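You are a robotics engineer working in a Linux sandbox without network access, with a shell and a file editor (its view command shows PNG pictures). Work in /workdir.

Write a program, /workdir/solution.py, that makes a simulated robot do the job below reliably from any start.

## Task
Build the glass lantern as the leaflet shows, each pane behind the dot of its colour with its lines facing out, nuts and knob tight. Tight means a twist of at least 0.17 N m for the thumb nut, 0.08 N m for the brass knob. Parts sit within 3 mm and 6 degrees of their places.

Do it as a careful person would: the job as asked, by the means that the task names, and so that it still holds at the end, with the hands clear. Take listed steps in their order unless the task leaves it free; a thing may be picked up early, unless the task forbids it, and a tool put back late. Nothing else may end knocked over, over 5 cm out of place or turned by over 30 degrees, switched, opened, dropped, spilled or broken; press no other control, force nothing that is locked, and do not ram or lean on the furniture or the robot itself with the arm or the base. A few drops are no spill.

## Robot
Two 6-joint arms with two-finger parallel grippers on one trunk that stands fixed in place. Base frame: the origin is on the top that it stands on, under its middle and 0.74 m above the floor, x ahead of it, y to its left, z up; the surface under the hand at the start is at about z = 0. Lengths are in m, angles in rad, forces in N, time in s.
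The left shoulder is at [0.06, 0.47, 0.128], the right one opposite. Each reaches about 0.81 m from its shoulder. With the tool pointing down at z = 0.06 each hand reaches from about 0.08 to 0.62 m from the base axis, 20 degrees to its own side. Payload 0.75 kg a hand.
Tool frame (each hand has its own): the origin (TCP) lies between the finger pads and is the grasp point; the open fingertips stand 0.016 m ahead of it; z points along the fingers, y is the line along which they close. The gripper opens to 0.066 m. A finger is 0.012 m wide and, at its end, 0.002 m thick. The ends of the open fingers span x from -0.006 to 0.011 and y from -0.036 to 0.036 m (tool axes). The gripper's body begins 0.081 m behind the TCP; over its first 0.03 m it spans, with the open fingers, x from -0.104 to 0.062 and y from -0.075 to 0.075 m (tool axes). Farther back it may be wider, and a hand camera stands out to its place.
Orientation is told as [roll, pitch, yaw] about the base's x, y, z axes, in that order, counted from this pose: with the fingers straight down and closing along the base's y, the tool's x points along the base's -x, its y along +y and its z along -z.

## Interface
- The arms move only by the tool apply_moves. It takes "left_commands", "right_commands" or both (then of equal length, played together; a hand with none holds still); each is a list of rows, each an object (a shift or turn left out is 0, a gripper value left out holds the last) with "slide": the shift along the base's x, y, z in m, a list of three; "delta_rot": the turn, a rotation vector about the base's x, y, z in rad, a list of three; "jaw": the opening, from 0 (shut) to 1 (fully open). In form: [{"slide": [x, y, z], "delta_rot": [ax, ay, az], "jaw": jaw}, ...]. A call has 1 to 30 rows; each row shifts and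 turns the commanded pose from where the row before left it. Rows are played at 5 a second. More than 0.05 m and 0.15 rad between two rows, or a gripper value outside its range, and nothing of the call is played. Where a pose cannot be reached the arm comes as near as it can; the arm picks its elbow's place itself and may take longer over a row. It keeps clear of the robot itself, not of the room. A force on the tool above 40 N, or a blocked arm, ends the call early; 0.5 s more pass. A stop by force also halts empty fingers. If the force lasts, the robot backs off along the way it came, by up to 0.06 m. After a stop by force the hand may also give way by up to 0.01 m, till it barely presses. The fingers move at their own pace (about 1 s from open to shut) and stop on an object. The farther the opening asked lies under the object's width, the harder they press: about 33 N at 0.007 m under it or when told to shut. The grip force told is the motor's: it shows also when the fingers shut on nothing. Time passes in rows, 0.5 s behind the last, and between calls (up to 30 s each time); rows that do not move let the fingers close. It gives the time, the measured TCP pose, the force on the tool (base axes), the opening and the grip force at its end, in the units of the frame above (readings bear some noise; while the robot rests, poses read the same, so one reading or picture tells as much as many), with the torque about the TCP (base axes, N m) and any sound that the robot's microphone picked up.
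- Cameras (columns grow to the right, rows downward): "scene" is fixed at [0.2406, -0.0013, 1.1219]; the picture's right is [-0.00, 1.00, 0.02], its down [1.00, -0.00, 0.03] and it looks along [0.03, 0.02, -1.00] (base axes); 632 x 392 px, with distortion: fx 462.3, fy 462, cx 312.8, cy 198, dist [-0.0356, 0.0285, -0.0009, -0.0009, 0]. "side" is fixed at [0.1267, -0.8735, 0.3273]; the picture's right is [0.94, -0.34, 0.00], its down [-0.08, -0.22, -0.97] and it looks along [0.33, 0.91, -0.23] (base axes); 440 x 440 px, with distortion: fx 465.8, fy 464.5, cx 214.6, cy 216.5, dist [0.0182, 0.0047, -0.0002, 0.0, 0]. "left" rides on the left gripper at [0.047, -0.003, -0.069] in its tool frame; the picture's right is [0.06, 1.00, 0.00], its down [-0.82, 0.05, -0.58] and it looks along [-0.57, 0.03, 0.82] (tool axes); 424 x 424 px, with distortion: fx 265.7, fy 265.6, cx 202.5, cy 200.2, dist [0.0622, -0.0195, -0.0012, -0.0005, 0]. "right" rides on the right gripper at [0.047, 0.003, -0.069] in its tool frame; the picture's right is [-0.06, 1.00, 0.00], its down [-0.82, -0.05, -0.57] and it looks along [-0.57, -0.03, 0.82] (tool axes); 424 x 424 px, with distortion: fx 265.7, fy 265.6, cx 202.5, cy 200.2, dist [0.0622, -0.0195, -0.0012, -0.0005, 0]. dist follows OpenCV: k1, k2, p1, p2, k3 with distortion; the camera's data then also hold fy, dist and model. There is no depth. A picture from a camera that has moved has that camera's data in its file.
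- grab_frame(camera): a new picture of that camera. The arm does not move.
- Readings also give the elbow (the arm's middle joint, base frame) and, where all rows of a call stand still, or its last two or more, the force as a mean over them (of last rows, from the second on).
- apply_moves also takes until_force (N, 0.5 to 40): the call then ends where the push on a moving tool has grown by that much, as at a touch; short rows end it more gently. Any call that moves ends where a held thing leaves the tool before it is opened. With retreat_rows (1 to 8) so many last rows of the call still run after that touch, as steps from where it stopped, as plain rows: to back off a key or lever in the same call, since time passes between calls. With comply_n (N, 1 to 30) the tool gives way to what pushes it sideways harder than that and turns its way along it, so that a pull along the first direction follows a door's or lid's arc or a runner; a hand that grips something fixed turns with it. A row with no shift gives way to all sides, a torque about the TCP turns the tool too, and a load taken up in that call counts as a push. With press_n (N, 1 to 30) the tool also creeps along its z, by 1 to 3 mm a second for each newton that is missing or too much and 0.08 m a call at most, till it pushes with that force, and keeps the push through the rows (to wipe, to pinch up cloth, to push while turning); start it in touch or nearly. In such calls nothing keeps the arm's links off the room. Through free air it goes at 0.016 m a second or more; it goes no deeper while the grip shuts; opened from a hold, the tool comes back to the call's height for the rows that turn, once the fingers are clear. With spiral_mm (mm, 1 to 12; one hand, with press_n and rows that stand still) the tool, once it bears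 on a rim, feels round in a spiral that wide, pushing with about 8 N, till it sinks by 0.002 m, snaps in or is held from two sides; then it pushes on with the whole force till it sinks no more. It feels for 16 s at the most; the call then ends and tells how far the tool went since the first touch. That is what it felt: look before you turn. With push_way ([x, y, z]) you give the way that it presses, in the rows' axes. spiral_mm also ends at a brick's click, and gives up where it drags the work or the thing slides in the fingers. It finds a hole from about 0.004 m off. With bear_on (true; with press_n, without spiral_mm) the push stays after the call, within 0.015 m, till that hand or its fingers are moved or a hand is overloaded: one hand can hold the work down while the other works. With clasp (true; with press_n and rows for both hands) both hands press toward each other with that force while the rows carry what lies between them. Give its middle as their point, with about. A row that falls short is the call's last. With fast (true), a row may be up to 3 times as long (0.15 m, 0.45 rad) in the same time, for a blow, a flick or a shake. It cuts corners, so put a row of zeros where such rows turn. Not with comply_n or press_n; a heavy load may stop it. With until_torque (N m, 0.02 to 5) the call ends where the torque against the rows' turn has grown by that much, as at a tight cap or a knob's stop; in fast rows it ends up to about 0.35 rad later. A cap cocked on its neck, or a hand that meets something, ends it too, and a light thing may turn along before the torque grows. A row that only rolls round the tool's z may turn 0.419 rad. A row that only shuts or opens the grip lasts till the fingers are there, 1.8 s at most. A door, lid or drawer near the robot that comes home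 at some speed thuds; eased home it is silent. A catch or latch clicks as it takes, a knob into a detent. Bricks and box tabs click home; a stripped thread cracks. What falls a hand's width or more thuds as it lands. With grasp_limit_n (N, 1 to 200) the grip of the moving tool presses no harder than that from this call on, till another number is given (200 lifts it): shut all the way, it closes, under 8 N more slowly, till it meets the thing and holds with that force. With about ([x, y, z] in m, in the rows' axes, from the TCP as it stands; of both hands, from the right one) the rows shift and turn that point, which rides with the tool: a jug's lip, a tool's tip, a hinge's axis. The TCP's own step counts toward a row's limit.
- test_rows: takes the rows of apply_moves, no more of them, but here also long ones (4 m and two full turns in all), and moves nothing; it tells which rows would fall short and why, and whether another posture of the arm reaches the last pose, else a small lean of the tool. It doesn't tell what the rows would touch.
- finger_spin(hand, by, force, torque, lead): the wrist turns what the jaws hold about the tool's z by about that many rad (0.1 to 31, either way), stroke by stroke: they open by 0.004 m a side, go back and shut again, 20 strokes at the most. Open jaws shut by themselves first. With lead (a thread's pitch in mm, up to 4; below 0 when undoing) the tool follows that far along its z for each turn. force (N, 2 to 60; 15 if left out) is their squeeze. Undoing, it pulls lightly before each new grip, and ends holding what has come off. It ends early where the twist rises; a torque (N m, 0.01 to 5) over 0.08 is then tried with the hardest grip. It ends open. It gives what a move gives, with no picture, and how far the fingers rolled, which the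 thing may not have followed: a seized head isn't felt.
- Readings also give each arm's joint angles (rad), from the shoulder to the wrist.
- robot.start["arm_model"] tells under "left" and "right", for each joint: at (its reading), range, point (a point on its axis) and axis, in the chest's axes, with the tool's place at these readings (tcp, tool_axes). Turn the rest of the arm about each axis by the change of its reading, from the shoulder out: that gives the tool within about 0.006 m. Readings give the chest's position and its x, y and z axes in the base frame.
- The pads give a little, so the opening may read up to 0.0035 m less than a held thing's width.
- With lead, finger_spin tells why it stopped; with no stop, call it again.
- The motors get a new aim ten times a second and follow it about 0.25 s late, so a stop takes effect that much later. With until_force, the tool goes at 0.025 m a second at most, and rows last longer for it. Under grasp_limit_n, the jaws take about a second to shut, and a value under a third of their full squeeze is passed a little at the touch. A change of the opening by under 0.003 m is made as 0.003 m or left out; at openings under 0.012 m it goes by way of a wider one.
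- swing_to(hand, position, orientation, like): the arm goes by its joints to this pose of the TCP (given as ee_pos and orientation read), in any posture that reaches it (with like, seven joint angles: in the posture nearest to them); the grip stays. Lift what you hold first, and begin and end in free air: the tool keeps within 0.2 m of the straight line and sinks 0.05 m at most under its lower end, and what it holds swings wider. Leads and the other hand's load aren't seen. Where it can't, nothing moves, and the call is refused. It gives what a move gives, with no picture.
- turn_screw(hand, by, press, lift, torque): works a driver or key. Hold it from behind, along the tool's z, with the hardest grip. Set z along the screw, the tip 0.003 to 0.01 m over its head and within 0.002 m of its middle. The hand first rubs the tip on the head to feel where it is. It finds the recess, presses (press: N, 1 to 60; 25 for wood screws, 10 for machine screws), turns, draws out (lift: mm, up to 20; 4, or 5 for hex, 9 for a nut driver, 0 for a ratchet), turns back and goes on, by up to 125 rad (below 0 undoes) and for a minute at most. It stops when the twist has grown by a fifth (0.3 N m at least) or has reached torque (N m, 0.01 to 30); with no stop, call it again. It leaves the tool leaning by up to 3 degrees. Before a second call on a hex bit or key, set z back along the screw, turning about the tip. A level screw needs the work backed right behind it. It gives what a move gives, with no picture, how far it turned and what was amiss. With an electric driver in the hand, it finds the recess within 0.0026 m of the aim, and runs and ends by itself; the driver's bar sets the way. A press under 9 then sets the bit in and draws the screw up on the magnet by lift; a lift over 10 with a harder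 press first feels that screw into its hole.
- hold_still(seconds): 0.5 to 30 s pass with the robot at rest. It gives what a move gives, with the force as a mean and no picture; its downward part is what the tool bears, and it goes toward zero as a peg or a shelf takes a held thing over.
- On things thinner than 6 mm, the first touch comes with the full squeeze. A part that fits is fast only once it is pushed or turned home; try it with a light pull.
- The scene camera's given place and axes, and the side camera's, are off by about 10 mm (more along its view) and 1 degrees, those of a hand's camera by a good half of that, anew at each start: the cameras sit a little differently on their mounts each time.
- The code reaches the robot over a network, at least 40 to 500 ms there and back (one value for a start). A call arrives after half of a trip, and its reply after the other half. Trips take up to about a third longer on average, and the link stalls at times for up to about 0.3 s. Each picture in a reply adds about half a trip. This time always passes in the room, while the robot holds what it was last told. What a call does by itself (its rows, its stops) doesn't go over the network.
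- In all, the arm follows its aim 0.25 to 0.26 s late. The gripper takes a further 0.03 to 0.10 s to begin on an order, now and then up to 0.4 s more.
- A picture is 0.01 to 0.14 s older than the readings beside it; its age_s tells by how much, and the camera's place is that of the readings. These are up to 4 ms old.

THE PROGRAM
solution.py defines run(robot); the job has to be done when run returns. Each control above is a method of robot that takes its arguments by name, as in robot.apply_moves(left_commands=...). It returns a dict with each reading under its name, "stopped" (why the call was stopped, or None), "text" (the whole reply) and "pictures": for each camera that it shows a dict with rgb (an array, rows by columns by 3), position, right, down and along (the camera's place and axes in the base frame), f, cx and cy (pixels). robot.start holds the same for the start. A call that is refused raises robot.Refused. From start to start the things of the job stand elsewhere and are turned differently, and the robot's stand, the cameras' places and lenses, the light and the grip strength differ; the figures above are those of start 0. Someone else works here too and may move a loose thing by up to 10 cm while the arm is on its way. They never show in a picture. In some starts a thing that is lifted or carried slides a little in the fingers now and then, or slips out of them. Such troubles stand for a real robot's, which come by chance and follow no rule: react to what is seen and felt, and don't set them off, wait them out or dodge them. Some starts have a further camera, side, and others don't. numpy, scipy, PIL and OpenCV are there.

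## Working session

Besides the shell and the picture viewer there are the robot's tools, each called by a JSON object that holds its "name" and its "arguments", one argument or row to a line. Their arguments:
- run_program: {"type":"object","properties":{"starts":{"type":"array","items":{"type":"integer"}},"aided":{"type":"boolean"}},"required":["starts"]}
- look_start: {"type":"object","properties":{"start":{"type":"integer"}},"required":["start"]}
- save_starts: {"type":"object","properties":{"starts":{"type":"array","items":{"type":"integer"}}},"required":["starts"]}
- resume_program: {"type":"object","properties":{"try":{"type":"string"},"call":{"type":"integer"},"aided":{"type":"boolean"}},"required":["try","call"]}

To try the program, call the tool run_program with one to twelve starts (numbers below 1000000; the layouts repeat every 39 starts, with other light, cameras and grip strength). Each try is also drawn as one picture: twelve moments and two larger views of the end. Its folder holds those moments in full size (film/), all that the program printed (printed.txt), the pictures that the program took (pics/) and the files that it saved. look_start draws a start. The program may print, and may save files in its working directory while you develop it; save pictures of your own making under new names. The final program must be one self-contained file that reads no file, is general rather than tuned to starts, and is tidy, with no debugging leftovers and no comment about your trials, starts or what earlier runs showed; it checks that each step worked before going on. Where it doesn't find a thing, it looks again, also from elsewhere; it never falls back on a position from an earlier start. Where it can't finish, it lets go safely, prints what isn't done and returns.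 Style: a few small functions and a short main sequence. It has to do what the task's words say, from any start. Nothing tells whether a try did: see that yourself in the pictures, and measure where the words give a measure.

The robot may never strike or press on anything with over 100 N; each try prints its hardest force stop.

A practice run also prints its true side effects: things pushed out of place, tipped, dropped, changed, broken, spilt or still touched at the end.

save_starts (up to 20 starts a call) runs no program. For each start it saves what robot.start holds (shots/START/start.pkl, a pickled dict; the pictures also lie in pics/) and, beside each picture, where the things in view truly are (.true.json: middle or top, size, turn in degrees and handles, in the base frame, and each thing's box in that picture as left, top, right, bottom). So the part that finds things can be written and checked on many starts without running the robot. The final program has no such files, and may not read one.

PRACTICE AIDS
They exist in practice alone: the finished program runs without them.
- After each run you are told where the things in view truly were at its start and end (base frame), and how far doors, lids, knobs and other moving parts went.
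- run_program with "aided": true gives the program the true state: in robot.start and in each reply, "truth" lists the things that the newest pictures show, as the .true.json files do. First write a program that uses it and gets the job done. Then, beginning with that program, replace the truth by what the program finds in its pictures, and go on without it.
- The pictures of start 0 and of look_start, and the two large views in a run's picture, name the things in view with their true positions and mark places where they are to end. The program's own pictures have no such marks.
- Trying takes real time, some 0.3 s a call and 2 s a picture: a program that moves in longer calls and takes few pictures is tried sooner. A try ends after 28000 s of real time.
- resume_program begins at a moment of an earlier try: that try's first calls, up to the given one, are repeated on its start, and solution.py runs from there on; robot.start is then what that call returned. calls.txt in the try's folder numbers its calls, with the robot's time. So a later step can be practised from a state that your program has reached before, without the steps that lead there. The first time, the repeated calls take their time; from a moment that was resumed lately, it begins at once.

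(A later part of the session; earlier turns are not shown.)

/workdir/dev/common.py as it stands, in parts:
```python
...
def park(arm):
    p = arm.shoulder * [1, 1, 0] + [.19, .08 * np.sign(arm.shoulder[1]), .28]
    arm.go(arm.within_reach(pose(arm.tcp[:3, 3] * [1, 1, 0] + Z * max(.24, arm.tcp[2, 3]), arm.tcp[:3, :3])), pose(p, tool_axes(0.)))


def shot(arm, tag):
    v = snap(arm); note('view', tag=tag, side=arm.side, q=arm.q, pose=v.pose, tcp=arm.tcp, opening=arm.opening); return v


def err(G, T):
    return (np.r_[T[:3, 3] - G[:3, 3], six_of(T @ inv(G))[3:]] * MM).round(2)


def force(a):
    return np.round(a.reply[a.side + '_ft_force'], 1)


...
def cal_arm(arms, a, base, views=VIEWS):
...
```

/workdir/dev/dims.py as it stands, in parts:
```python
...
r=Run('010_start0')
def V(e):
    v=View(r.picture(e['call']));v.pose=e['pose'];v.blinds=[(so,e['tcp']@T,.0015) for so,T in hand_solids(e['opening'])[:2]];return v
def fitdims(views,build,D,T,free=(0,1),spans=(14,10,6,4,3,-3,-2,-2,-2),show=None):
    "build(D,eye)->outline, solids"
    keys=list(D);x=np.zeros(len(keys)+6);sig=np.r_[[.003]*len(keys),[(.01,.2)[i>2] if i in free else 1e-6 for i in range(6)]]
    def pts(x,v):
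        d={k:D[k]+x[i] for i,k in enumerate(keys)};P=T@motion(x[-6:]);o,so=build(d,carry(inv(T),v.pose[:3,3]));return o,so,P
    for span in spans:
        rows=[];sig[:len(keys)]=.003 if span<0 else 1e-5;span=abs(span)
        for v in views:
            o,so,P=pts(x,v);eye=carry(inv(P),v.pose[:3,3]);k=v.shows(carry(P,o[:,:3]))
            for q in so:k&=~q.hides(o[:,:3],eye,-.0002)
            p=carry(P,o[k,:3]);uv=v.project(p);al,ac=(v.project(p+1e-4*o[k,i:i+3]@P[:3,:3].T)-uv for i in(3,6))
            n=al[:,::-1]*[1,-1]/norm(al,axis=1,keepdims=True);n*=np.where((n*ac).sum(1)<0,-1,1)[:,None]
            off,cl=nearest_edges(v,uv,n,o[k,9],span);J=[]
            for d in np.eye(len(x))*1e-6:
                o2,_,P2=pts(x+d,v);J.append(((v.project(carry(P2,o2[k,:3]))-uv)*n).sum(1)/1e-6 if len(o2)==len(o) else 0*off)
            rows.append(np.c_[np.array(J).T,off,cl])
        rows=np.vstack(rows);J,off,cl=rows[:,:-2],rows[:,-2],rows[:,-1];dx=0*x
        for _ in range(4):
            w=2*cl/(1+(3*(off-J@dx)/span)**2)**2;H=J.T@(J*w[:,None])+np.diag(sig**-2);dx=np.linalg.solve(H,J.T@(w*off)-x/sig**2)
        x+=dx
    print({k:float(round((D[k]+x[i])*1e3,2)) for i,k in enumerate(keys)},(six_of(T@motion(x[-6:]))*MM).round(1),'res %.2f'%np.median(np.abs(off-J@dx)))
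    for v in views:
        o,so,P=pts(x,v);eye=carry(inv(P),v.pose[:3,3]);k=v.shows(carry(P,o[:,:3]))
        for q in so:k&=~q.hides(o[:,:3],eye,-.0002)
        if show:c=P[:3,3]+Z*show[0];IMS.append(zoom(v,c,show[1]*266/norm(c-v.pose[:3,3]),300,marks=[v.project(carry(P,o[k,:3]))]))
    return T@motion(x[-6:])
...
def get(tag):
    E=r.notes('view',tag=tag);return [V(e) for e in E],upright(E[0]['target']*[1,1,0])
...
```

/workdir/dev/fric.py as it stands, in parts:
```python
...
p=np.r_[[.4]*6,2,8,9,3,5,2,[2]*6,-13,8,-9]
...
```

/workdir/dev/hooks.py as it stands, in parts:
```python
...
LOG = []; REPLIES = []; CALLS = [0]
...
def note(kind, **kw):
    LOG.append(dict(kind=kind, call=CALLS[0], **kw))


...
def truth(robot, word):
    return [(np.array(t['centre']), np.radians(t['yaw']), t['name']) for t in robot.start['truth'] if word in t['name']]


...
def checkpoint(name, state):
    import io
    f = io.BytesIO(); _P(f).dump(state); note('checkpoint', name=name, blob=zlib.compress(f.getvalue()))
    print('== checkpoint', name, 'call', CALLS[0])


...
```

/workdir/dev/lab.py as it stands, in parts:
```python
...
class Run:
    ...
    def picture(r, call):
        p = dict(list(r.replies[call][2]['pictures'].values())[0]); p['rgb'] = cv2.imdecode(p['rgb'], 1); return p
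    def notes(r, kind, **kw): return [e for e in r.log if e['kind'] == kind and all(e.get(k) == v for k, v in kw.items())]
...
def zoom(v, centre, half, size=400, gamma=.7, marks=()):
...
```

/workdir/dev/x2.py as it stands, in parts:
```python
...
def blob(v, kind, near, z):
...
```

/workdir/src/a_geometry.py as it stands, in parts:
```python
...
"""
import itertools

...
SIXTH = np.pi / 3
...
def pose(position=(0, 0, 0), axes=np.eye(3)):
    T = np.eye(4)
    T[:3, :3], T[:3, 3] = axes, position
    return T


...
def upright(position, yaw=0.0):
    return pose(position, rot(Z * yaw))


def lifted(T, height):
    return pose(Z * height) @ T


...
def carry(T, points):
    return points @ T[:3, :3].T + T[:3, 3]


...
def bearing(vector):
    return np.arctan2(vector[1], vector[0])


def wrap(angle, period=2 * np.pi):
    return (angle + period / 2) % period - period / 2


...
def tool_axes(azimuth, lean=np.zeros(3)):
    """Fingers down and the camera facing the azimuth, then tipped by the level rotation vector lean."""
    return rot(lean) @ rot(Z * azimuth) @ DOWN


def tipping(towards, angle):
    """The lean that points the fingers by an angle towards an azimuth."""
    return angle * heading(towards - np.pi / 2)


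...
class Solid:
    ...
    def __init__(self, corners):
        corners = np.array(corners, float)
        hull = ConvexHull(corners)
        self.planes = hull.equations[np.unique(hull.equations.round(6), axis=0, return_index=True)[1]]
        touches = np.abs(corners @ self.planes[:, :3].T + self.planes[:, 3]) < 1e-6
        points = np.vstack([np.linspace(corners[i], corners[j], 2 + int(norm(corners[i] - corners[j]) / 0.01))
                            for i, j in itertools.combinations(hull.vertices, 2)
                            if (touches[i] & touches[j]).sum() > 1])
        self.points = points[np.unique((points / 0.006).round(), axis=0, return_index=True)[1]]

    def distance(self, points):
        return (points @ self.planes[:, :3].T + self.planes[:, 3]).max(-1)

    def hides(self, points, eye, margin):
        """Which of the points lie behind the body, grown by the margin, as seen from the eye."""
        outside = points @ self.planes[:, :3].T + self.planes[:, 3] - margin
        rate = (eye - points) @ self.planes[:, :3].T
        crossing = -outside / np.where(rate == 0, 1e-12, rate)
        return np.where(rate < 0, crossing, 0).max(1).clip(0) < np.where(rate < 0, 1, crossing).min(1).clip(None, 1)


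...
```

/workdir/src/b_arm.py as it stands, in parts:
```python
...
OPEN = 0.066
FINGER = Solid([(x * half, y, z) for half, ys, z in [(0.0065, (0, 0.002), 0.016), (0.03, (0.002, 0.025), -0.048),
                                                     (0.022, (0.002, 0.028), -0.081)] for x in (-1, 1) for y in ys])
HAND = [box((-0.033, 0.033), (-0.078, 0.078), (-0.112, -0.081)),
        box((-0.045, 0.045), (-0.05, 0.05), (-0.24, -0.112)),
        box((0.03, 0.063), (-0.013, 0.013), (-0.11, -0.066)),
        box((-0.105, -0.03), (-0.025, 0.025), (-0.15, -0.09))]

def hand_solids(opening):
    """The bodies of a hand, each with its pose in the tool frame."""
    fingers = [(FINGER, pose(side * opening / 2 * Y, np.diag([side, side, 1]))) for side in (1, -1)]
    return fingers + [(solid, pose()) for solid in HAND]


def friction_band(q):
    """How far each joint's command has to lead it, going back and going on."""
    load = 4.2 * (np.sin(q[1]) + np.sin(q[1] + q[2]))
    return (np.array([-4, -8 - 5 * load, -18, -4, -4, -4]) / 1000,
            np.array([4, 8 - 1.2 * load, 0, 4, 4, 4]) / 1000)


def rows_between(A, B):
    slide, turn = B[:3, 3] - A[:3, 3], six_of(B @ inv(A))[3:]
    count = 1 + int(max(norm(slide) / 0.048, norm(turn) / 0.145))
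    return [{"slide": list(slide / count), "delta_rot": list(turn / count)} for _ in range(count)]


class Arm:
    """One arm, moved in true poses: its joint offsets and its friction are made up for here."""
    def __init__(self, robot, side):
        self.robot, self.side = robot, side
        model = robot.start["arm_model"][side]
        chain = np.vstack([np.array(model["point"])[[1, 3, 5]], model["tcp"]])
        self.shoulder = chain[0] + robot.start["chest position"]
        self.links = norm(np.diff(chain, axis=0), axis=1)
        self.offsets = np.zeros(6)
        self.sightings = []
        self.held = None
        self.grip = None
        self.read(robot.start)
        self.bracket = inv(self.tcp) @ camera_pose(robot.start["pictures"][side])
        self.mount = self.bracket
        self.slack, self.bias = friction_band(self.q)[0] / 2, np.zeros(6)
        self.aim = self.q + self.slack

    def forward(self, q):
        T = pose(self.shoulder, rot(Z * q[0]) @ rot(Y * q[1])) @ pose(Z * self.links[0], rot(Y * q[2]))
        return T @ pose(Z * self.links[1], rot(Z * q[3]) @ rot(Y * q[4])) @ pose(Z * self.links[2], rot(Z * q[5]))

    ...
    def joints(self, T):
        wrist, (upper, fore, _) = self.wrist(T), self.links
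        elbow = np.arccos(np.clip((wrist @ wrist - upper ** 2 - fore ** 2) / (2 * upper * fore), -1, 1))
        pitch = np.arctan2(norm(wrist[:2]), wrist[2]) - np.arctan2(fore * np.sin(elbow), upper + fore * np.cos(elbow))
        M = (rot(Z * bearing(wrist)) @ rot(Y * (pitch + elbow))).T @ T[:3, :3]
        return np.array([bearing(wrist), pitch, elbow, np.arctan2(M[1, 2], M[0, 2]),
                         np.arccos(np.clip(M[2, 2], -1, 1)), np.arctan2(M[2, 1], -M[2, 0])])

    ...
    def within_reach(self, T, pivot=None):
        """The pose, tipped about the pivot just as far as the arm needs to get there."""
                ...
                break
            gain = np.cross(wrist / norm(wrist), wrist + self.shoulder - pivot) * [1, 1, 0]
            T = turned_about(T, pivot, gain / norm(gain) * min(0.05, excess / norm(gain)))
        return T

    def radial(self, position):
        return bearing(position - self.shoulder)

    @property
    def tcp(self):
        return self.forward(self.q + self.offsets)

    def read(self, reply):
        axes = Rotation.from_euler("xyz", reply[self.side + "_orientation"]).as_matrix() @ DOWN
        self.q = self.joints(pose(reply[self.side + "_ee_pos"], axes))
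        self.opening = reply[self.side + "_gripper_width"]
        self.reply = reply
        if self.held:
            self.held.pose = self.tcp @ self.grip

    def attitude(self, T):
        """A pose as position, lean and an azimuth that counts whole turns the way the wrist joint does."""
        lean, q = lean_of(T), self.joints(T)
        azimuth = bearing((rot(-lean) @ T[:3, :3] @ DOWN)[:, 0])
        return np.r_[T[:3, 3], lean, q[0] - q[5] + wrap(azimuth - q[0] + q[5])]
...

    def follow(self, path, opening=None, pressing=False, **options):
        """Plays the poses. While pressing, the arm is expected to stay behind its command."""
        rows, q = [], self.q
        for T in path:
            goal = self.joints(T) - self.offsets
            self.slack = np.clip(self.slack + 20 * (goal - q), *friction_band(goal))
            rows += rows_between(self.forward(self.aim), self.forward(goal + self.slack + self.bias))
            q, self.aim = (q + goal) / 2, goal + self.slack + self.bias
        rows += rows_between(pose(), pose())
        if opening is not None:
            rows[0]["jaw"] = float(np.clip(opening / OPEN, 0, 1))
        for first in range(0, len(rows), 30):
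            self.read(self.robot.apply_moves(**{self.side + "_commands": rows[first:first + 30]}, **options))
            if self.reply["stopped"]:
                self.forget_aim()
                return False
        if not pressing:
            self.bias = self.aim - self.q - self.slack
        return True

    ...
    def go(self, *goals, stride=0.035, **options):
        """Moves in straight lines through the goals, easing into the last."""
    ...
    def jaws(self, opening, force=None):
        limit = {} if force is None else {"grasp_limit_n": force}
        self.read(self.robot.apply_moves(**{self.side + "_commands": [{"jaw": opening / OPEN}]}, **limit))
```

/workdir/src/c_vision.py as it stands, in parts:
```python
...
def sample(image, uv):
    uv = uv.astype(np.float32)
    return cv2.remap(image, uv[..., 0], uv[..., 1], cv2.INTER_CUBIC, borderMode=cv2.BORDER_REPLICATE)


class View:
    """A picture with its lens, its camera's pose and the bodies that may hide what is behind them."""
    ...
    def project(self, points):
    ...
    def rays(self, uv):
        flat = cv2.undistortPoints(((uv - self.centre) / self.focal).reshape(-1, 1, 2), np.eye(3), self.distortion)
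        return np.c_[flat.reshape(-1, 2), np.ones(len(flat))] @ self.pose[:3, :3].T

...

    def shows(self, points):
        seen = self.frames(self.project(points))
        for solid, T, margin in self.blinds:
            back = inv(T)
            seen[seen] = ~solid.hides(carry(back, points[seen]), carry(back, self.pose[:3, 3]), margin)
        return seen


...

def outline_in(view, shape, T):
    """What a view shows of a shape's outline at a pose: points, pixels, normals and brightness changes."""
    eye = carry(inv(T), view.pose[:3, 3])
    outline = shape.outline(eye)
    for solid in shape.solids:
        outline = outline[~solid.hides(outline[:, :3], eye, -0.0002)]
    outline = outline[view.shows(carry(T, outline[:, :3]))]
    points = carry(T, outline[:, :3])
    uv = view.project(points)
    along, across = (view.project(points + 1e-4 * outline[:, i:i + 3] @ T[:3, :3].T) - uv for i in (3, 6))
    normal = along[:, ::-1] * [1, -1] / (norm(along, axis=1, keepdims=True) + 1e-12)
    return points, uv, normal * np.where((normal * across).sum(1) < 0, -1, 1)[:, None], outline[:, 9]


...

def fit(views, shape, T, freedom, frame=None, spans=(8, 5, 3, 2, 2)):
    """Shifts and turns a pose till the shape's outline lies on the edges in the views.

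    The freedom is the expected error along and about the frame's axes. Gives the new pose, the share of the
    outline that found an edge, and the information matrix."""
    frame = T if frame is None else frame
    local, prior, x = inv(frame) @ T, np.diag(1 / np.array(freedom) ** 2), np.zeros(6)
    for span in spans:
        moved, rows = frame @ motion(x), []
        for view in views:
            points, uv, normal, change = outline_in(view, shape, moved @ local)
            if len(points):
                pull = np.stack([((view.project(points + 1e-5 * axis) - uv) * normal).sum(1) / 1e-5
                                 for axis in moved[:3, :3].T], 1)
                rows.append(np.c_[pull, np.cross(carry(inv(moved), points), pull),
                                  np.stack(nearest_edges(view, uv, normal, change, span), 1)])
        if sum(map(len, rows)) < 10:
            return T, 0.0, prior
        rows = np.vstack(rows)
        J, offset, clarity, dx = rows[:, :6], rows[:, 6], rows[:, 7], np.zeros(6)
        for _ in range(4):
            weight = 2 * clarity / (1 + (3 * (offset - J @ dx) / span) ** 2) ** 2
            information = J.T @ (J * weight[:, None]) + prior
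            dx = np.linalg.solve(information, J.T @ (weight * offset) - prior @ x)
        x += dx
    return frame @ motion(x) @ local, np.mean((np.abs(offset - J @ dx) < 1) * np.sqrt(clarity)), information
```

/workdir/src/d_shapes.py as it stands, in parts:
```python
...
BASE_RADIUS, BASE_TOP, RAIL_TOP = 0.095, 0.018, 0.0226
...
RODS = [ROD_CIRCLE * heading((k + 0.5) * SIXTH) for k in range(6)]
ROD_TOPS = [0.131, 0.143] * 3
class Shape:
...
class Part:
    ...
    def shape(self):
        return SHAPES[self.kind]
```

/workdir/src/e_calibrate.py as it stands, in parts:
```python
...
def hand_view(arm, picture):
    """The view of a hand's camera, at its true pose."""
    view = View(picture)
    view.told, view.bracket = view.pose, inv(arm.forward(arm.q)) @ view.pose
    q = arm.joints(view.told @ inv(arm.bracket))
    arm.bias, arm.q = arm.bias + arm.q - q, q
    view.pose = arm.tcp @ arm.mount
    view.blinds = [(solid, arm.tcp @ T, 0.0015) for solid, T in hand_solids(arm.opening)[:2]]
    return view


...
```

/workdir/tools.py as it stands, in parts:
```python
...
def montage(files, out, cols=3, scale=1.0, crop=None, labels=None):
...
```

```bash
cd /workdir
python3 - <<'EOF'
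s=open('src/a_geometry.py').read()
s=s.replace('''return_index=True)[1]]

    def distance(''','''return_index=True)[1]]
        self.middle = corners.mean(0)
        self.radius = norm(corners - self.middle, axis=1).max()

    def at(self, T):
        moved = copy.copy(self)
        moved.planes, moved.points, moved.middle = self.planes @ inv(T), carry(T, self.points), carry(T, self.middle)
        return moved

    def distance(''').replace('import itertools','import copy\nimport itertools')
s+='''

def gap(bodies, obstacles, enough=0.03):
    """The least distance between two lists of solids, as far as it is less than enough."""
    for a, b in itertools.product(bodies, obstacles):
        if b.distance(a.middle) - a.radius < enough and a.distance(b.middle) - b.radius < enough:
            enough = min(enough, a.distance(b.points).min(), b.distance(a.points).min())
    return enough
'''
open('src/a_geometry.py','w').write(s)

s=open('src/b_arm.py').read()
a=s.index('def hand_solids'); b=s.index('def rows_between')
s=s[:a]+'''def fingers(T, opening):
    return [FINGER.at(T @ pose(side * opening / 2 * Y, np.diag([side, side, 1]))) for side in (1, -1)]


def hand(T, opening):
    return fingers(T, opening) + [solid.at(T) for solid in HAND]


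def friction(q):
    """The middle and the half width of the band within which a joint does not follow its command."""
    forearm = np.sin(q[1] + q[2])
    load = np.sin(q[1]) + forearm
    return (np.array([0, -15.3 * load, -5.8 * forearm, 0, 0, 0]) / 1000,
            np.array([2.2, 8.1 + 7.1 * load, 9.5, 2.5, 4.5, 2]) / 1000)


'''+s[b:]
s=s.replace("""        self.slack, self.bias = friction_band(self.q)[0] / 2, np.zeros(6)
        self.aim = self.q + self.slack
""","""        self.aim, self.bias = self.q + friction(self.q)[0], np.zeros(6)
""")
a=s.index('    def follow'); b=s.index('    def go(')
s=s[:a]+'''    def command(self, rows, **options):
        self.read(self.robot.apply_moves(**{self.side + "_commands": rows}, **options))
        if self.reply["stopped"]:
            self.aim = self.q
        return not self.reply["stopped"]

    def follow(self, path, opening=None, learn=0.3, **options):
        """Plays the poses, and learns this share of what the arm is left off the last one."""
        rows, q = [], self.q
        for T in path:
            goal = self.joints(T) - self.offsets
            sag, band = friction(goal)
            aim = goal + sag + np.clip(20 * (goal - q), -band, band) + self.bias
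            rows += rows_between(self.forward(self.aim), self.forward(aim))
            q, self.aim = (q + goal) / 2, aim
        rows += rows_between(pose(), pose())
        if opening is not None:
            rows[0]["jaw"] = opening / OPEN
        if not all(self.command(rows[first:first + 30], **options) for first in range(0, len(rows), 30)):
            return False
        self.bias = self.bias + learn * (goal - self.q)
        return True

'''+s[b:]
s=s.replace('''        self.read(self.robot.apply_moves(**{self.side + "_commands": [{"jaw": opening / OPEN}]}, **limit))
''','''        self.command([{"jaw": opening / OPEN}], **limit)
''')
open('src/b_arm.py','w').write(s)

s=open('src/c_vision.py').read()
s=s.replace('''        for solid, T, margin in self.blinds:
            back = inv(T)
            seen[seen] = ~solid.hides(carry(back, points[seen]), carry(back, self.pose[:3, 3]), margin)
''','''        for solid in self.blinds + list(others):
            seen[seen] = ~solid.hides(points[seen], self.pose[:3, 3], 0.0015 if solid in self.blinds else 0.0005)
''').replace('def shows(self, points):','def shows(self, points, others=()):')
s=s.replace('def outline_in(view, shape, T):','def outline_in(view, shape, T, others=()):').replace('view.shows(carry(T, outline[:, :3]))]','view.shows(carry(T, outline[:, :3]), others)]')
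s=s.replace('frame=None, spans=(8, 5, 3, 2, 2)):','frame=None, spans=(8, 5, 3, 2, 2), others=()):').replace('outline_in(view, shape, moved @ local)','outline_in(view, shape, moved @ local, others)')
open('src/c_vision.py','w').write(s)

s=open('src/e_calibrate.py').read()
s=s.replace("""    q = arm.joints(view.told @ inv(arm.bracket))
    arm.bias, arm.q = arm.bias + arm.q - q, q
""","""    arm.q = arm.joints(view.told @ inv(arm.bracket))
""").replace("[(solid, arm.tcp @ T, 0.0015) for solid, T in hand_solids(arm.opening)[:2]]","fingers(arm.tcp, arm.opening)")
open('src/e_calibrate.py','w').write(s)
s=open('src/d_shapes.py').read()
s+='''
    @property
    def solids(self):
        return [solid.at(self.pose) for solid in self.shape.solids]


def solids_of(parts):
    return [solid for part in parts for solid in part.solids]
'''
open('src/d_shapes.py','w').write(s)
s=open('dev/common.py').read()
s=s.replace("opening=arm.opening); return v","opening=arm.opening, **kw); return v").replace("def shot(arm, tag):","def shot(arm, tag, **kw):")
open('dev/common.py','w').write(s)
EOF
cat > dev/mk.py <<'EOF'
"usage: mk.py RUN checkpoint  -> writes tmp/blob.py"
import sys,pickle,base64
G=pickle.load(open('runs/%s/log.pkl'%sys.argv[1],'rb'))
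e=[e for e in G['log'] if e['kind']=='checkpoint' and e['name']==sys.argv[2]][-1]
open('tmp/blob.py','w').write('\n\nBLOB=base64.b64decode(%r); CALLS[0]=%d\n'%(base64.b64encode(e['blob']),e['call']));print('resume at call',e['call'])
EOF
cat > dev/x5.py <<'EOF'


def grasp(part, height, az, lean=0., offset=np.zeros(3)):
    return pose(carry(part.pose, Z * height + offset), tool_axes(az, tipping(az, lean)))


def trav(a, G, z=.26, **kw):
    up = lambda T: a.within_reach(lifted(T, max(0, z - T[2, 3])))
    a.go(up(a.tcp), up(G), G, **kw)


def refit(a, part, parts, tag, freedom, frame=None, spans=(8, 5, 3, 2, 2), v=None):
    v = v or shot(a, tag); others = solids_of([p for p in parts if p is not part])
    T, share, H = fit([v], part.shape, part.pose, freedom, frame, spans, others)
    note('fit', tag=tag, what=part.kind, T0=part.pose, T=T, view=[e for e in LOG if e['kind'] == 'view'][-1], parts=[(p.kind, p.pose) for p in parts if p is not part])
    print('  fit', tag, part.kind, '%.2f' % share, err(part.pose, T)); part.pose = T
    if part is a.held: a.grip = inv(a.tcp) @ T
    return v


FLAT = [.005, .005, 1e-5, 1e-5, 1e-5, 1e-5]; FLATY = FLAT[:5] + [.1]


def xpick(a, part, parts, G, width, f=20, lift=.05, yaw=False):
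    grip = inv(G) @ part.pose
    trav(a, lifted(G, .05), opening=min(OPEN, width + .024))
    refit(a, part, parts, 'hover', FLATY if yaw else FLAT, spans=(16, 10, 6, 3, 2))
    G = part.pose @ inv(grip); a.go(G); refit(a, part, parts, 'around', FLATY if yaw else FLAT)
    G = part.pose @ inv(grip); print('  at grasp', err(G, a.tcp))
    if norm((a.tcp - G)[:3, 3]) > .0015: a.go(G); print('  at grasp', err(G, a.tcp))
    a.jaws(0, f); print('  shut', a.opening, a.reply[a.side + '_finger_force'])
    a.held, a.grip = part, inv(a.tcp) @ part.pose; a.grip[1, 3] = 0 if part.kind != 'ring' else a.grip[1, 3]
    a.go(lifted(a.tcp, lift)); refit(a, part, parts, 'held', [.002, .001, .002, .02, .05, .05 if yaw else 1e-5], a.tcp)


def xhover(a, base, parts, seat, h, yaw=False):
    part = a.held; goal = lambda h: lifted(base.pose @ seat, h) @ inv(a.grip)
    trav(a, goal(h))
    v = refit(a, base, parts, 'over', [.002, .002, 1e-5, 1e-5, 1e-5, .01], spans=(4, 3, 2, 2))
    refit(a, part, parts, 'held2', [.001, .0005, .001, .01, .02, .02 if yaw else 1e-5], a.tcp, spans=(5, 3, 2, 2), v=v)
    print('  hover', err(lifted(base.pose @ seat, h), part.pose))
    return goal


def xrelease(a, width):
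    part = a.held; a.held = None; a.jaws(min(OPEN, width + .016)); a.go(a.within_reach(lifted(a.tcp, .04)))


def main(robot):
    arms = L, R = Arm(robot, 'left'), Arm(robot, 'right')
    for a in arms: park(a)
    c, yaw, _ = truth(robot, 'base')[0]
    base = Part('base', upright(c * [1, 1, 0], yaw - np.pi / 2)); B0 = base.pose
    for a in arms:
        cal_arm(arms, a, base); park(a)
    fix = base.pose @ inv(B0); print('base', err(B0, base.pose))
    mk = lambda kind, word, z, dy=0: [Part(kind, fix @ upright(c * [1, 1, 0] + Z * z, y + dy), n.split()[0]) for c, y, n in truth(robot, word)]
    cup, candle, ring = mk('cup', 'cup', 0)[0], mk('candle', 'votive', 0)[0], mk('ring', 'ring', .016, -np.pi / 2)[0]
    posts, panes = mk('post', 'post', .014, np.pi), mk('pane', 'pane', .012, np.pi)
    parts = [base, cup, candle, ring] + posts + panes
    checkpoint('cal', (arms, parts))
    a = R; yaw = bearing(base.pose[:3, 0])
    for part, height, width, z in ((cup, .041, .05, BASE_TOP + .001), (candle, .053, .04, BASE_TOP + .004)):
        print(part.kind); r0, r1 = a.radial(part.pose[:3, 3]), a.radial(base.pose[:3, 3])
        az = r1 + wrap(yaw + np.pi / 2 - r1, SIXTH)
        part.pose = upright(part.pose[:3, 3], r0); xpick(a, part, parts, grasp(part, height, r0), width)
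        seat = upright(Z * z, az - yaw); goal = xhover(a, base, parts, seat, .135)
        a.go(goal(.04)); refit(a, base, parts, 'low', [.002, .002, 1e-5, 1e-5, 1e-5, .01], spans=(4, 3, 2, 2))
        a.go(goal(0)); print('  down', err(goal(0), a.tcp), force(a)); shot(a, 'down'); xrelease(a, width)
        refit(a, part, parts, 'after', FLAT); print('  placed', err(base.pose, part.pose)); a.go(lifted(a.tcp, .08))
    park(R); checkpoint('candle', (arms, parts))
    a = L
    ks = sorted(range(6), key=lambda k: norm(carry(base.pose, RODS[k]) - a.shoulder))[:3]
    for k, post, mode in zip(ks, posts, ('plain', 'press', 'spiral')):
        print('post', k, mode); seat = upright(RODS[k] + Z * BASE_TOP, (k + 3.5) * SIXTH); S = base.pose @ seat
        turn = wrap(bearing(S[:3, 0]) - bearing(post.pose[:3, 0])); r0, r1 = a.radial(post.pose[:3, 3]), a.radial(S[:3, 3])
        az = r0 - wrap(r0 + turn - r1) / 2
        xpick(a, post, parts, grasp(post, .1, az), .024, f=200, lift=.13, yaw=True)
        h = ROD_TOPS[k] - BASE_TOP; goal = xhover(a, base, parts, seat, h + .012, True)
        off = pose([.002, .001, 0]) if mode == 'spiral' else pose()
        a.go(off @ goal(h + .002)); shot(a, 'tip'); print('  tip', err(goal(h + .002), a.tcp), force(a))
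        if mode == 'plain': a.go(goal(h - .012), stride=.003, learn=0)
        else:
            a.command([{}] * 15, press_n=5, push_way=[0, 0, -1], **(dict(spiral_mm=4) if mode == 'spiral' else {})); print(a.reply['text'].split('time:')[0], a.reply['stopped'])
            a.aim = a.q + friction(a.q)[0]
        shot(a, 'in'); print('  in', err(goal(h), a.tcp), force(a))
        if a.tcp[2, 3] > goal(h)[2, 3] - .004: print('  not in'); return
        a.go(goal(.05), stride=.01, learn=0); print('  half', err(goal(.05), a.tcp), force(a))
        a.go(goal(.0), stride=.01, learn=0); print('  down', err(goal(0), a.tcp), force(a)); shot(a, 'down'); xrelease(a, .024)
        refit(a, post, parts, 'after', FLATY); print('  placed', err(base.pose @ seat, post.pose))
    park(a)
EOF
./build.sh dev/hooks.py dev/common.py dev/x5.py
```

```text
776 solution.py
```

{"name": "run_program", "arguments": {
  "starts": [7],
  "aided": true
}}

```text
start 7: the program ran to its end; ended at 147 s after 55 calls; force stops 1, the hardest at 63 N; side effects: none; picture: runs/015_start7/film.png
truly, at the start (base frame, m): slate lantern base middle [0.198, -0.024, 0.072], turned -84.0 degrees; grooved post middle [0.219, 0.276, 0.067], turned 29.0 degrees; grooved post middle [0.25, 0.219, 0.067], turned 29.0 degrees; grooved post middle [0.281, 0.162, 0.067], turned 29.0 degrees; grooved post middle [0.272, 0.305, 0.067], turned 29.0 degrees; grooved post middle [0.303, 0.248, 0.067], turned 29.0 degrees; grooved post middle [0.334, 0.191, 0.067], turned 29.0 degrees; red pane middle [0.211, -0.326, 0.062], turned -166.0 degrees; orange pane middle [0.181, -0.21, 0.062], turned -166.0 degrees; yellow pane middle [0.23, -0.404, 0.062], turned -166.0 degrees; green pane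 middle [0.191, -0.248, 0.062], turned -166.0 degrees; blue pane middle [0.221, -0.365, 0.062], turned -166.0 degrees; purple pane middle [0.201, -0.287, 0.062], turned -166.0 degrees; glass candle cup middle [0.432, 0.037, 0.016], turned 122.0 degrees; votive candle middle [0.599, -0.449, 0.025], turned -63.0 degrees; top ring middle [0.558, 0.256, 0.02], turned -96.0 degrees
truly, at the end (base frame, m): slate lantern base middle [0.198, -0.024, 0.072], turned -84.0 degrees; grooved post middle [0.219, 0.276, 0.067], turned 29.0 degrees; grooved post middle [0.25, 0.219, 0.067], turned 29.0 degrees; grooved post middle [0.281, 0.162, 0.067], turned 29.0 degrees; grooved post middle [0.272, 0.305, 0.067], turned 29.0 degrees; grooved post middle [0.303, 0.248, 0.067], turned 29.0 degrees; grooved post middle [0.334, 0.191, 0.067], turned 29.0 degrees; red pane middle [0.211, -0.326, 0.062], turned -166.0 degrees; orange pane middle [0.181, -0.21, 0.062], turned -166.0 degrees; yellow pane middle [0.23, -0.404, 0.062], turned -166.0 degrees; green pane middle [0.191, -0.248, 0.062], turned -166.0 degrees; blue pane middle [0.221, -0.365, 0.062], turned -166.0 degrees; purple pane middle [0.201, -0.287, 0.062], turned -166.0 degrees; glass candle cup middle [0.199, -0.024, 0.036], turned 173.0 degrees; votive candle middle [0.599, -0.449, 0.025], turned -63.0 degrees; top ring middle [0.558, 0.256, 0.02], turned -96.0 degrees
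left 0.99/22.4 0.95/1.6 0.97/9.3 1.00/0.4 1.00/0.8 0.98/0.2 0.96/0.3 0.99/0.5
right 0.91/19.3 0.87/2.1 1.00/8.5 0.94/0.7 0.98/0.8 1.00/0.7 0.99/1.1 0.90/1.0
base [12.59 -1.    0.    0.    0.    0.54]
== checkpoint cal call 36
cup
  fit hover cup 0.38 [-1.1  -3.41 -0.    0.    0.    0.  ]
  fit around cup 0.22 [-0.38 -0.07 -0.    0.    0.    0.  ]
  at grasp [-0.55 -1.81 -4.91 10.6  -7.89 -0.24]
  at grasp [ 1.98  1.1   3.09 11.41 -8.52 -0.04]
  shut 0.0475 18.2
  fit held cup 0.32 [ 2.35  1.92 -0.76  3.55 -3.41 -0.17]
  fit over base 1.00 [ 1.36  0.82 -0.    0.    0.   -0.02]
  fit held2 cup 0.46 [ 0.28  0.32 -0.07  0.84  0.   -0.02]
  hover [-2.37 -0.45  0.32  1.   -0.22 -0.15]
  fit low base 0.89 [-0.65 -0.58 -0.    0.    0.    0.02]
  down [ 0.39 -1.28  2.94  0.16 -0.07 -0.08] [-0.9  0.1 11.8]
  fit after cup 0.64 [-0.3  -0.66 -0.   -0.    0.    0.  ]
  placed [  0.14  -1.81  21.92   0.19   0.07 -90.08]
candle
  [55] STOP apply_moves stopped in row 26 (right hand): the force on the tool passed its limit at 63 N (the readings are from after the stop); the commanded pose is now the measured one
Traceback (most recent call last):
  File "solution.py", line 683, in run
    try: main(robot)
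         ~~~~^^^^^^^
  File "solution.py", line 751, in main
    part.pose = upright(part.pose[:3, 3], r0); xpick(a, part, parts, grasp(part, height, r0), width)
                                               ~~~~~^^^^^^^^^^^^^^^^^^^^^^^^^^^^^^^^^^^^^^^^^^^^^^^^
  File "solution.py", line 711, in xpick
    trav(a, lifted(G, .05), opening=min(OPEN, width + .024))
    ~~~~^^^^^^^^^^^^^^^^^^^^^^^^^^^^^^^^^^^^^^^^^^^^^^^^^^^^
  File "solution.py", line 694, in trav
    a.go(up(a.tcp), up(G), G, **kw)
    ~~~~^^^^^^^^^^^^^^^^^^^^^^^^^^^
  File "solution.py", line 285, in go
    raise Trouble(self.reply["stopped"])
<run_path>.Trouble: stopped in row 26 (right hand): the force on the tool passed its limit at 63 N (the readings are from after the stop); the commanded pose is now the measured one
```

View /workdir/runs/015_start7/film.png

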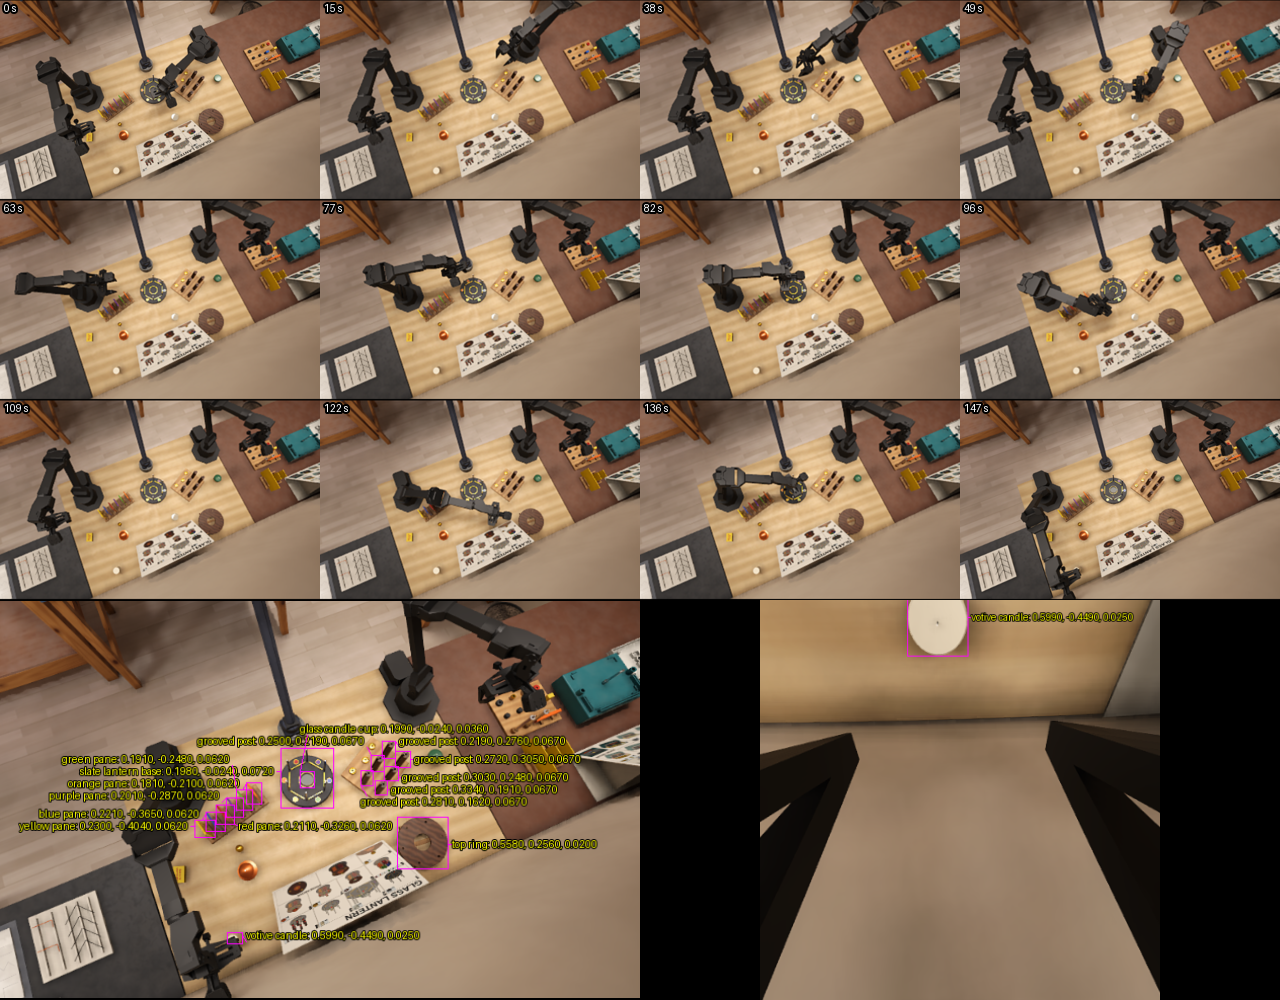

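```bash
cd /workdir; cat >> dev/lab.py <<'EOF'
def Vw(r,e):
    v=View(r.picture(e['call']));v.pose=e['pose'];v.blinds=fingers(e['tcp'],e['opening']);return v
def showfits(r,F,size=300,cols=5,out='tmp/m1.png',half=None):
    ims=[];labs=[]
    for f in F:
        v=Vw(r,f['view']);p=Part(f['what'],f['T']);o=solids_of([Part(*x) for x in f['parts']]);uv=outline_in(v,p.shape,p.pose,o)[1]
        al=outline_in(v,p.shape,p.pose)[1] if len(uv)<3 else uv
        lo,hi=(al.min(0),al.max(0)) if len(al) else (np.zeros(2),np.ones(2)*424);c=(lo+hi)/2;P=v.pose[:3,3]+v.rays(c[None])[0]*.1
        ims.append(zoom(v,P,half or max((hi-lo).max()*.62,25),size,marks=[uv]));labs.append('%d %s %s'%(f['call'],f['tag'],f['what']))
    montage(ims,out,cols,labels=labs)
EOF
cat > tmp/a.py <<'EOF'
from dev.lab import *
r=Run('015_start7');showfits(r,r.notes('fit'),330,4)
print(r.replies[55][2]['text'])
EOF
./py tmp/a.py
```

```text
time: 147.0
left_ee_pos: [0.2426, 0.557, 0.2797]
left_orientation: [0.038, 0.045, 0.019]
left_ft_force: [-0.2, 0.6, 1.1]
left_wrist_torque: [0.03, 0.02, 0.0]
left_gripper_width: 0.066
left_finger_force: 0.0
left_joint angles: [-0.393, -0.483, 0.0, 1.861, -0.054, 1.794, -0.386]
left_elbow: [-0.02, 0.437, 0.4209]
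right_ee_pos: [0.6081, -0.4415, 0.1933]
right_orientation: [-0.012, -0.133, -0.014]
right_ft_force: [2.0, -0.1, -0.1]
right_wrist_torque: [0.08, -0.14, 0.04]
right_gripper_width: 0.0656
right_finger_force: 0.3
right_joint angles: [0.059, 0.648, 0.0, 0.723, -0.023, 1.641, 0.07]
right_elbow: [0.288, -0.456, 0.3311]
right joints allow a turn about the tool's z of: [2.967, -2.967]
chest position: [0.0002, -0.0001, 0.1281]
chest axes: [[1.0, 0.0003, 0.0], [-0.0003, 1.0, 0.0], [0.0, 0.0, 1.0]]
stops so far: 1, the hardest at 63 N
stopped in row 26 (right hand): the force on the tool passed its limit at 63 N (the readings are from after the stop); the commanded pose is now the measured one
```

View /workdir/tmp/m1.png

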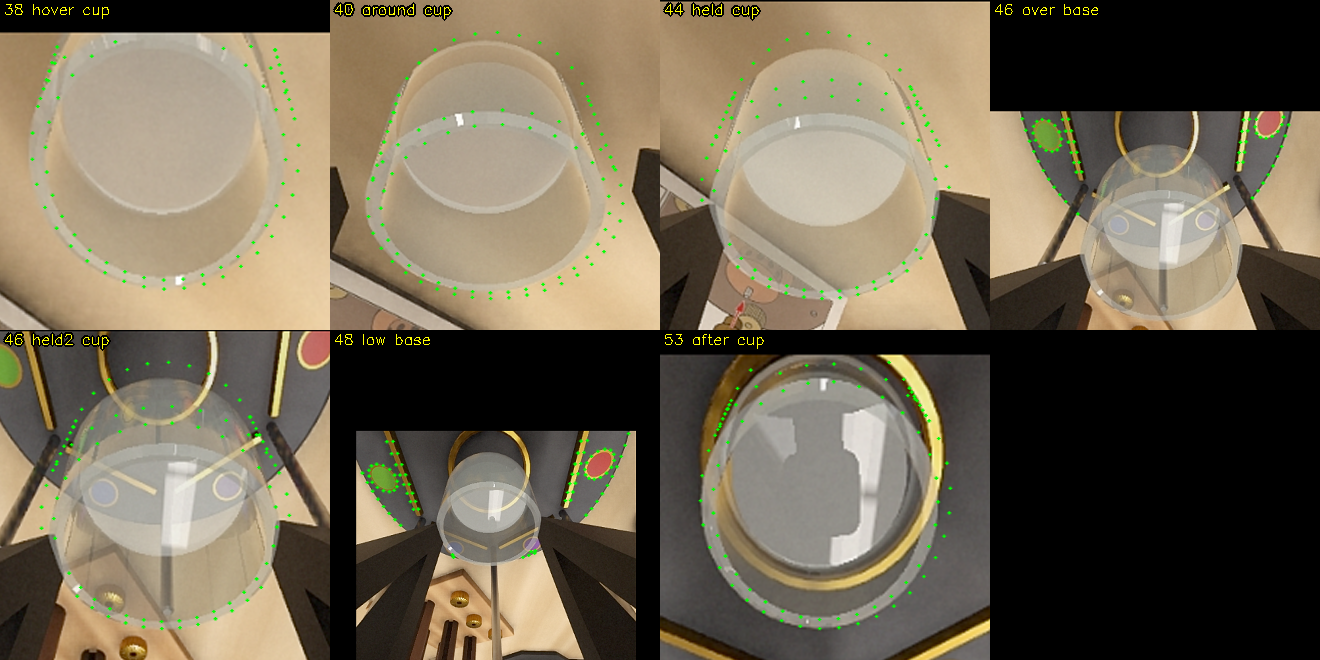

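```bash
cd /workdir
python3 - <<'EOF'
s=open('dev/dims.py').read()
a=s.index('def V(e)');b=s.index('def fitdims')
s=s[:a]+'def V(e): return Vw(r,e)\n'+s[b:]
open('dev/dims.py','w').write(s)
EOF
cat > tmp/a.py <<'EOF'
from dev.lab import *
import dev.dims as d
r=Run('015_start7');F=r.notes('fit')
vs=[Vw(r,f['view']) for f in F[:2]]
for dx in (0,.001):
  d.fitdims(vs,d.cup,dict(r=.024,h=.032,ri=.0216,f=.003),pose([dx,0,0])@F[1]['T'],spans=(8,6,4,3,-3,-3,-2,-2),show=(.016,.04))
v,T=d.get('cup');d.fitdims(v,d.cup,dict(r=.024,h=.032,ri=.0216,f=.003),upright([.4195,-.1805,0]),spans=(3,2,2,-2,-2),show=(.016,.04))
montage(d.IMS,'tmp/m2.png',4)
S={}
for i in range(39):
    for t in json.load(open('shots/%d/pics/000_scene.true.json'%i))['things']: S.setdefault(t['name'].split()[-1],set()).add(tuple(t['size']))
print(S)
# rectified scenes
ims=[]
for i in range(0,39,3):
    st=pickle.load(open('shots/%d/start.pkl'%i,'rb'));v=View(st['pictures']['scene'])
    g=np.stack(np.meshgrid(np.arange(.85,.45,-.004),np.arange(.7,-.7,-.004),0,indexing='ij'),-1)[:,:,0]
    im=sample(v.image,v.project(g)).clip(0,255).astype(np.uint8)[...,::-1].copy()
    for x in(.65,.7,.75):im[int((.85-x)/.004),::6]=(255,0,255)
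    ims.append(im)
montage(ims,'tmp/m1.png',4,labels=list(range(0,39,3)))
EOF
./py tmp/a.py
```

```text
{'r': 23.65, 'h': 33.19, 'ri': 21.07, 'f': 4.39} [444.   33.7  -0.    0.    0.   52.9] res 0.39
{'r': 23.65, 'h': 33.18, 'ri': 21.07, 'f': 4.39} [444.   33.7  -0.    0.    0.   52.9] res 0.40
{'r': 24.17, 'h': 31.36, 'ri': 21.73, 'f': 4.0} [ 419.8 -179.5   -0.     0.    -0.     0. ] res 0.60
{'base': {(0.19, 0.19, 0.143)}, 'post': {(0.024, 0.024, 0.106)}, 'pane': {(0.058, 0.006, 0.1)}, 'cup': {(0.05, 0.05, 0.032)}, 'candle': {(0.04, 0.039, 0.05)}, 'ring': {(0.176, 0.176, 0.008)}}
```

View /workdir/tmp/m1.png

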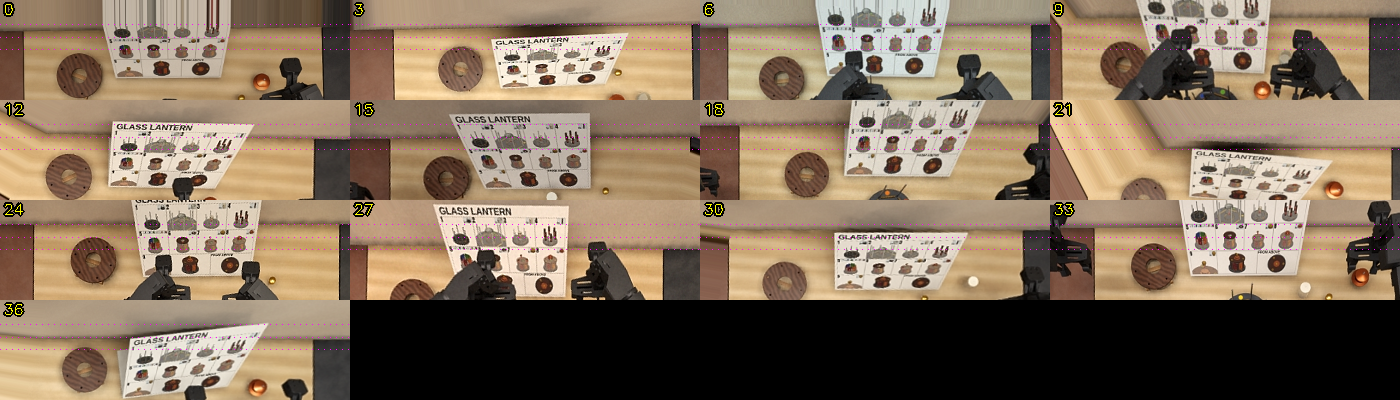

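View /workdir/tmp/m2.png

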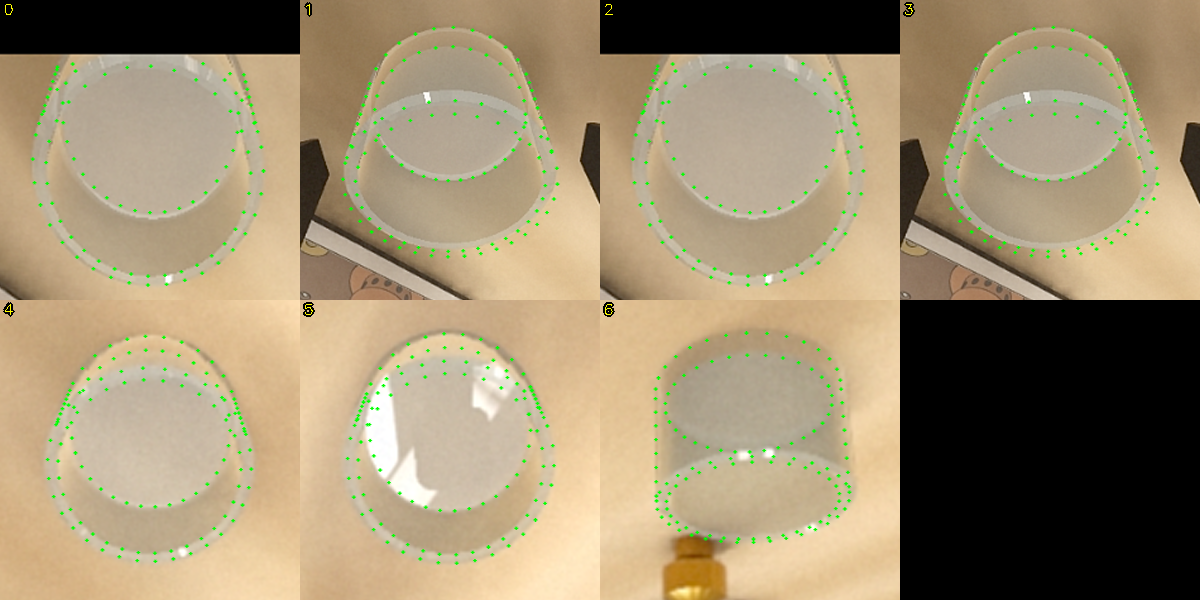

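```bash
cd /workdir; cat > tmp/a.py <<'EOF'
from dev.lab import *
import dev.dims as d
r=Run('015_start7');F=r.notes('fit');ims=[]
sh=Shape(lambda eye:d.cup(dict(r=.025,h=.032,ri=.0224,f=.003),eye)[0])
for f in [F[0],F[1],F[2],F[4],F[6]]:
    v=Vw(r,f['view']);best=None
    for dz in (0,-.003,-.006):
      for dx,dy in ((0,0),(.002,0),(-.002,0),(0,.002),(0,-.002)):
        T,s,H=fit([v],sh,pose([dx,dy,dz])@f['T0'],[.004]*3+[1e-5]*3,spans=(6,4,3,2,2))
        if best is None or s>best[0]:best=(s,T)
    s,T=best;print(f['tag'],round(s,2),(T[:3,3]*1e3).round(1),((T-f['T0'])[:3,3]*1e3).round(1),(inv(f['view']['tcp'])@T)[:3,3].round(4),r.picture(f['view']['call']).get('age_s'),f['view']['q'])
    ims.append(zoom(v,T[:3,3]+Z*.016,.04*266/norm(T[:3,3]+Z*.016-v.pose[:3,3]),280,marks=[outline_in(v,sh,T)[1]]))
montage(ims,'tmp/m1.png',5)
for e in r.notes('view',tag='base',side='right'):print(e['q'])
EOF
./py tmp/a.py
```

```text
hover 0.6 [446.4  36.2  -5.6] [ 2.4 -2.  -5.6] [ 0.0292 -0.0044  0.0922] 0.017 [ 0.9455  1.1307  0.3568 -0.0298  1.3831  0.0615]
around 0.54 [445.6  35.4  -4.4] [ 2.7  0.6 -4.4] [ 0.0052 -0.0015  0.0404] 0.021 [ 0.9388  1.2088  0.3747 -0.0248  1.3659  0.065 ]
held 0.36 [442.3  34.6  43.4] [1.2 0.9 0.1] [ 0.0134 -0.0005  0.044 ] 0.033 [ 0.9418  1.1258  0.3691 -0.0277  1.3909  0.0623]
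held2 0.58 [209.5 -21.6 151.5] [ 0.2  3.4 -2.9] [ 0.0095 -0.0012  0.0487] 0.047 [ 1.2348  0.4864  1.0792  0.0573  1.4622 -0.4137]
after 0.7 [212.3 -23.6  16.8] [ 0.6  2.3 -5.2] [ 0.0194 -0.0002  0.09  ] 0.044 [ 1.2307  0.5485  1.2967  0.0602  1.1937 -0.4488]
[ 1.2507 -0.0327  1.725   0.0042  1.1526 -0.0182]
[ 1.2118 -0.5876  2.2107  0.0234  0.9513 -0.0342]
[ 1.1169  0.1302  1.5426  0.0172  1.1945 -1.5082]
[ 1.4187  0.1477  1.5212 -0.0664  1.2133  1.6252]
[ 1.261   0.4204  1.1905 -0.0277  1.5693  0.0748]
[ 1.1681 -0.04    1.7916  0.0466  0.8206 -2.6615]
[ 0.7902  0.4117  1.3285  0.4135  1.5002 -1.1723]
[ 1.7321  0.3965  1.3499 -0.4664  1.4943  1.3042]
```

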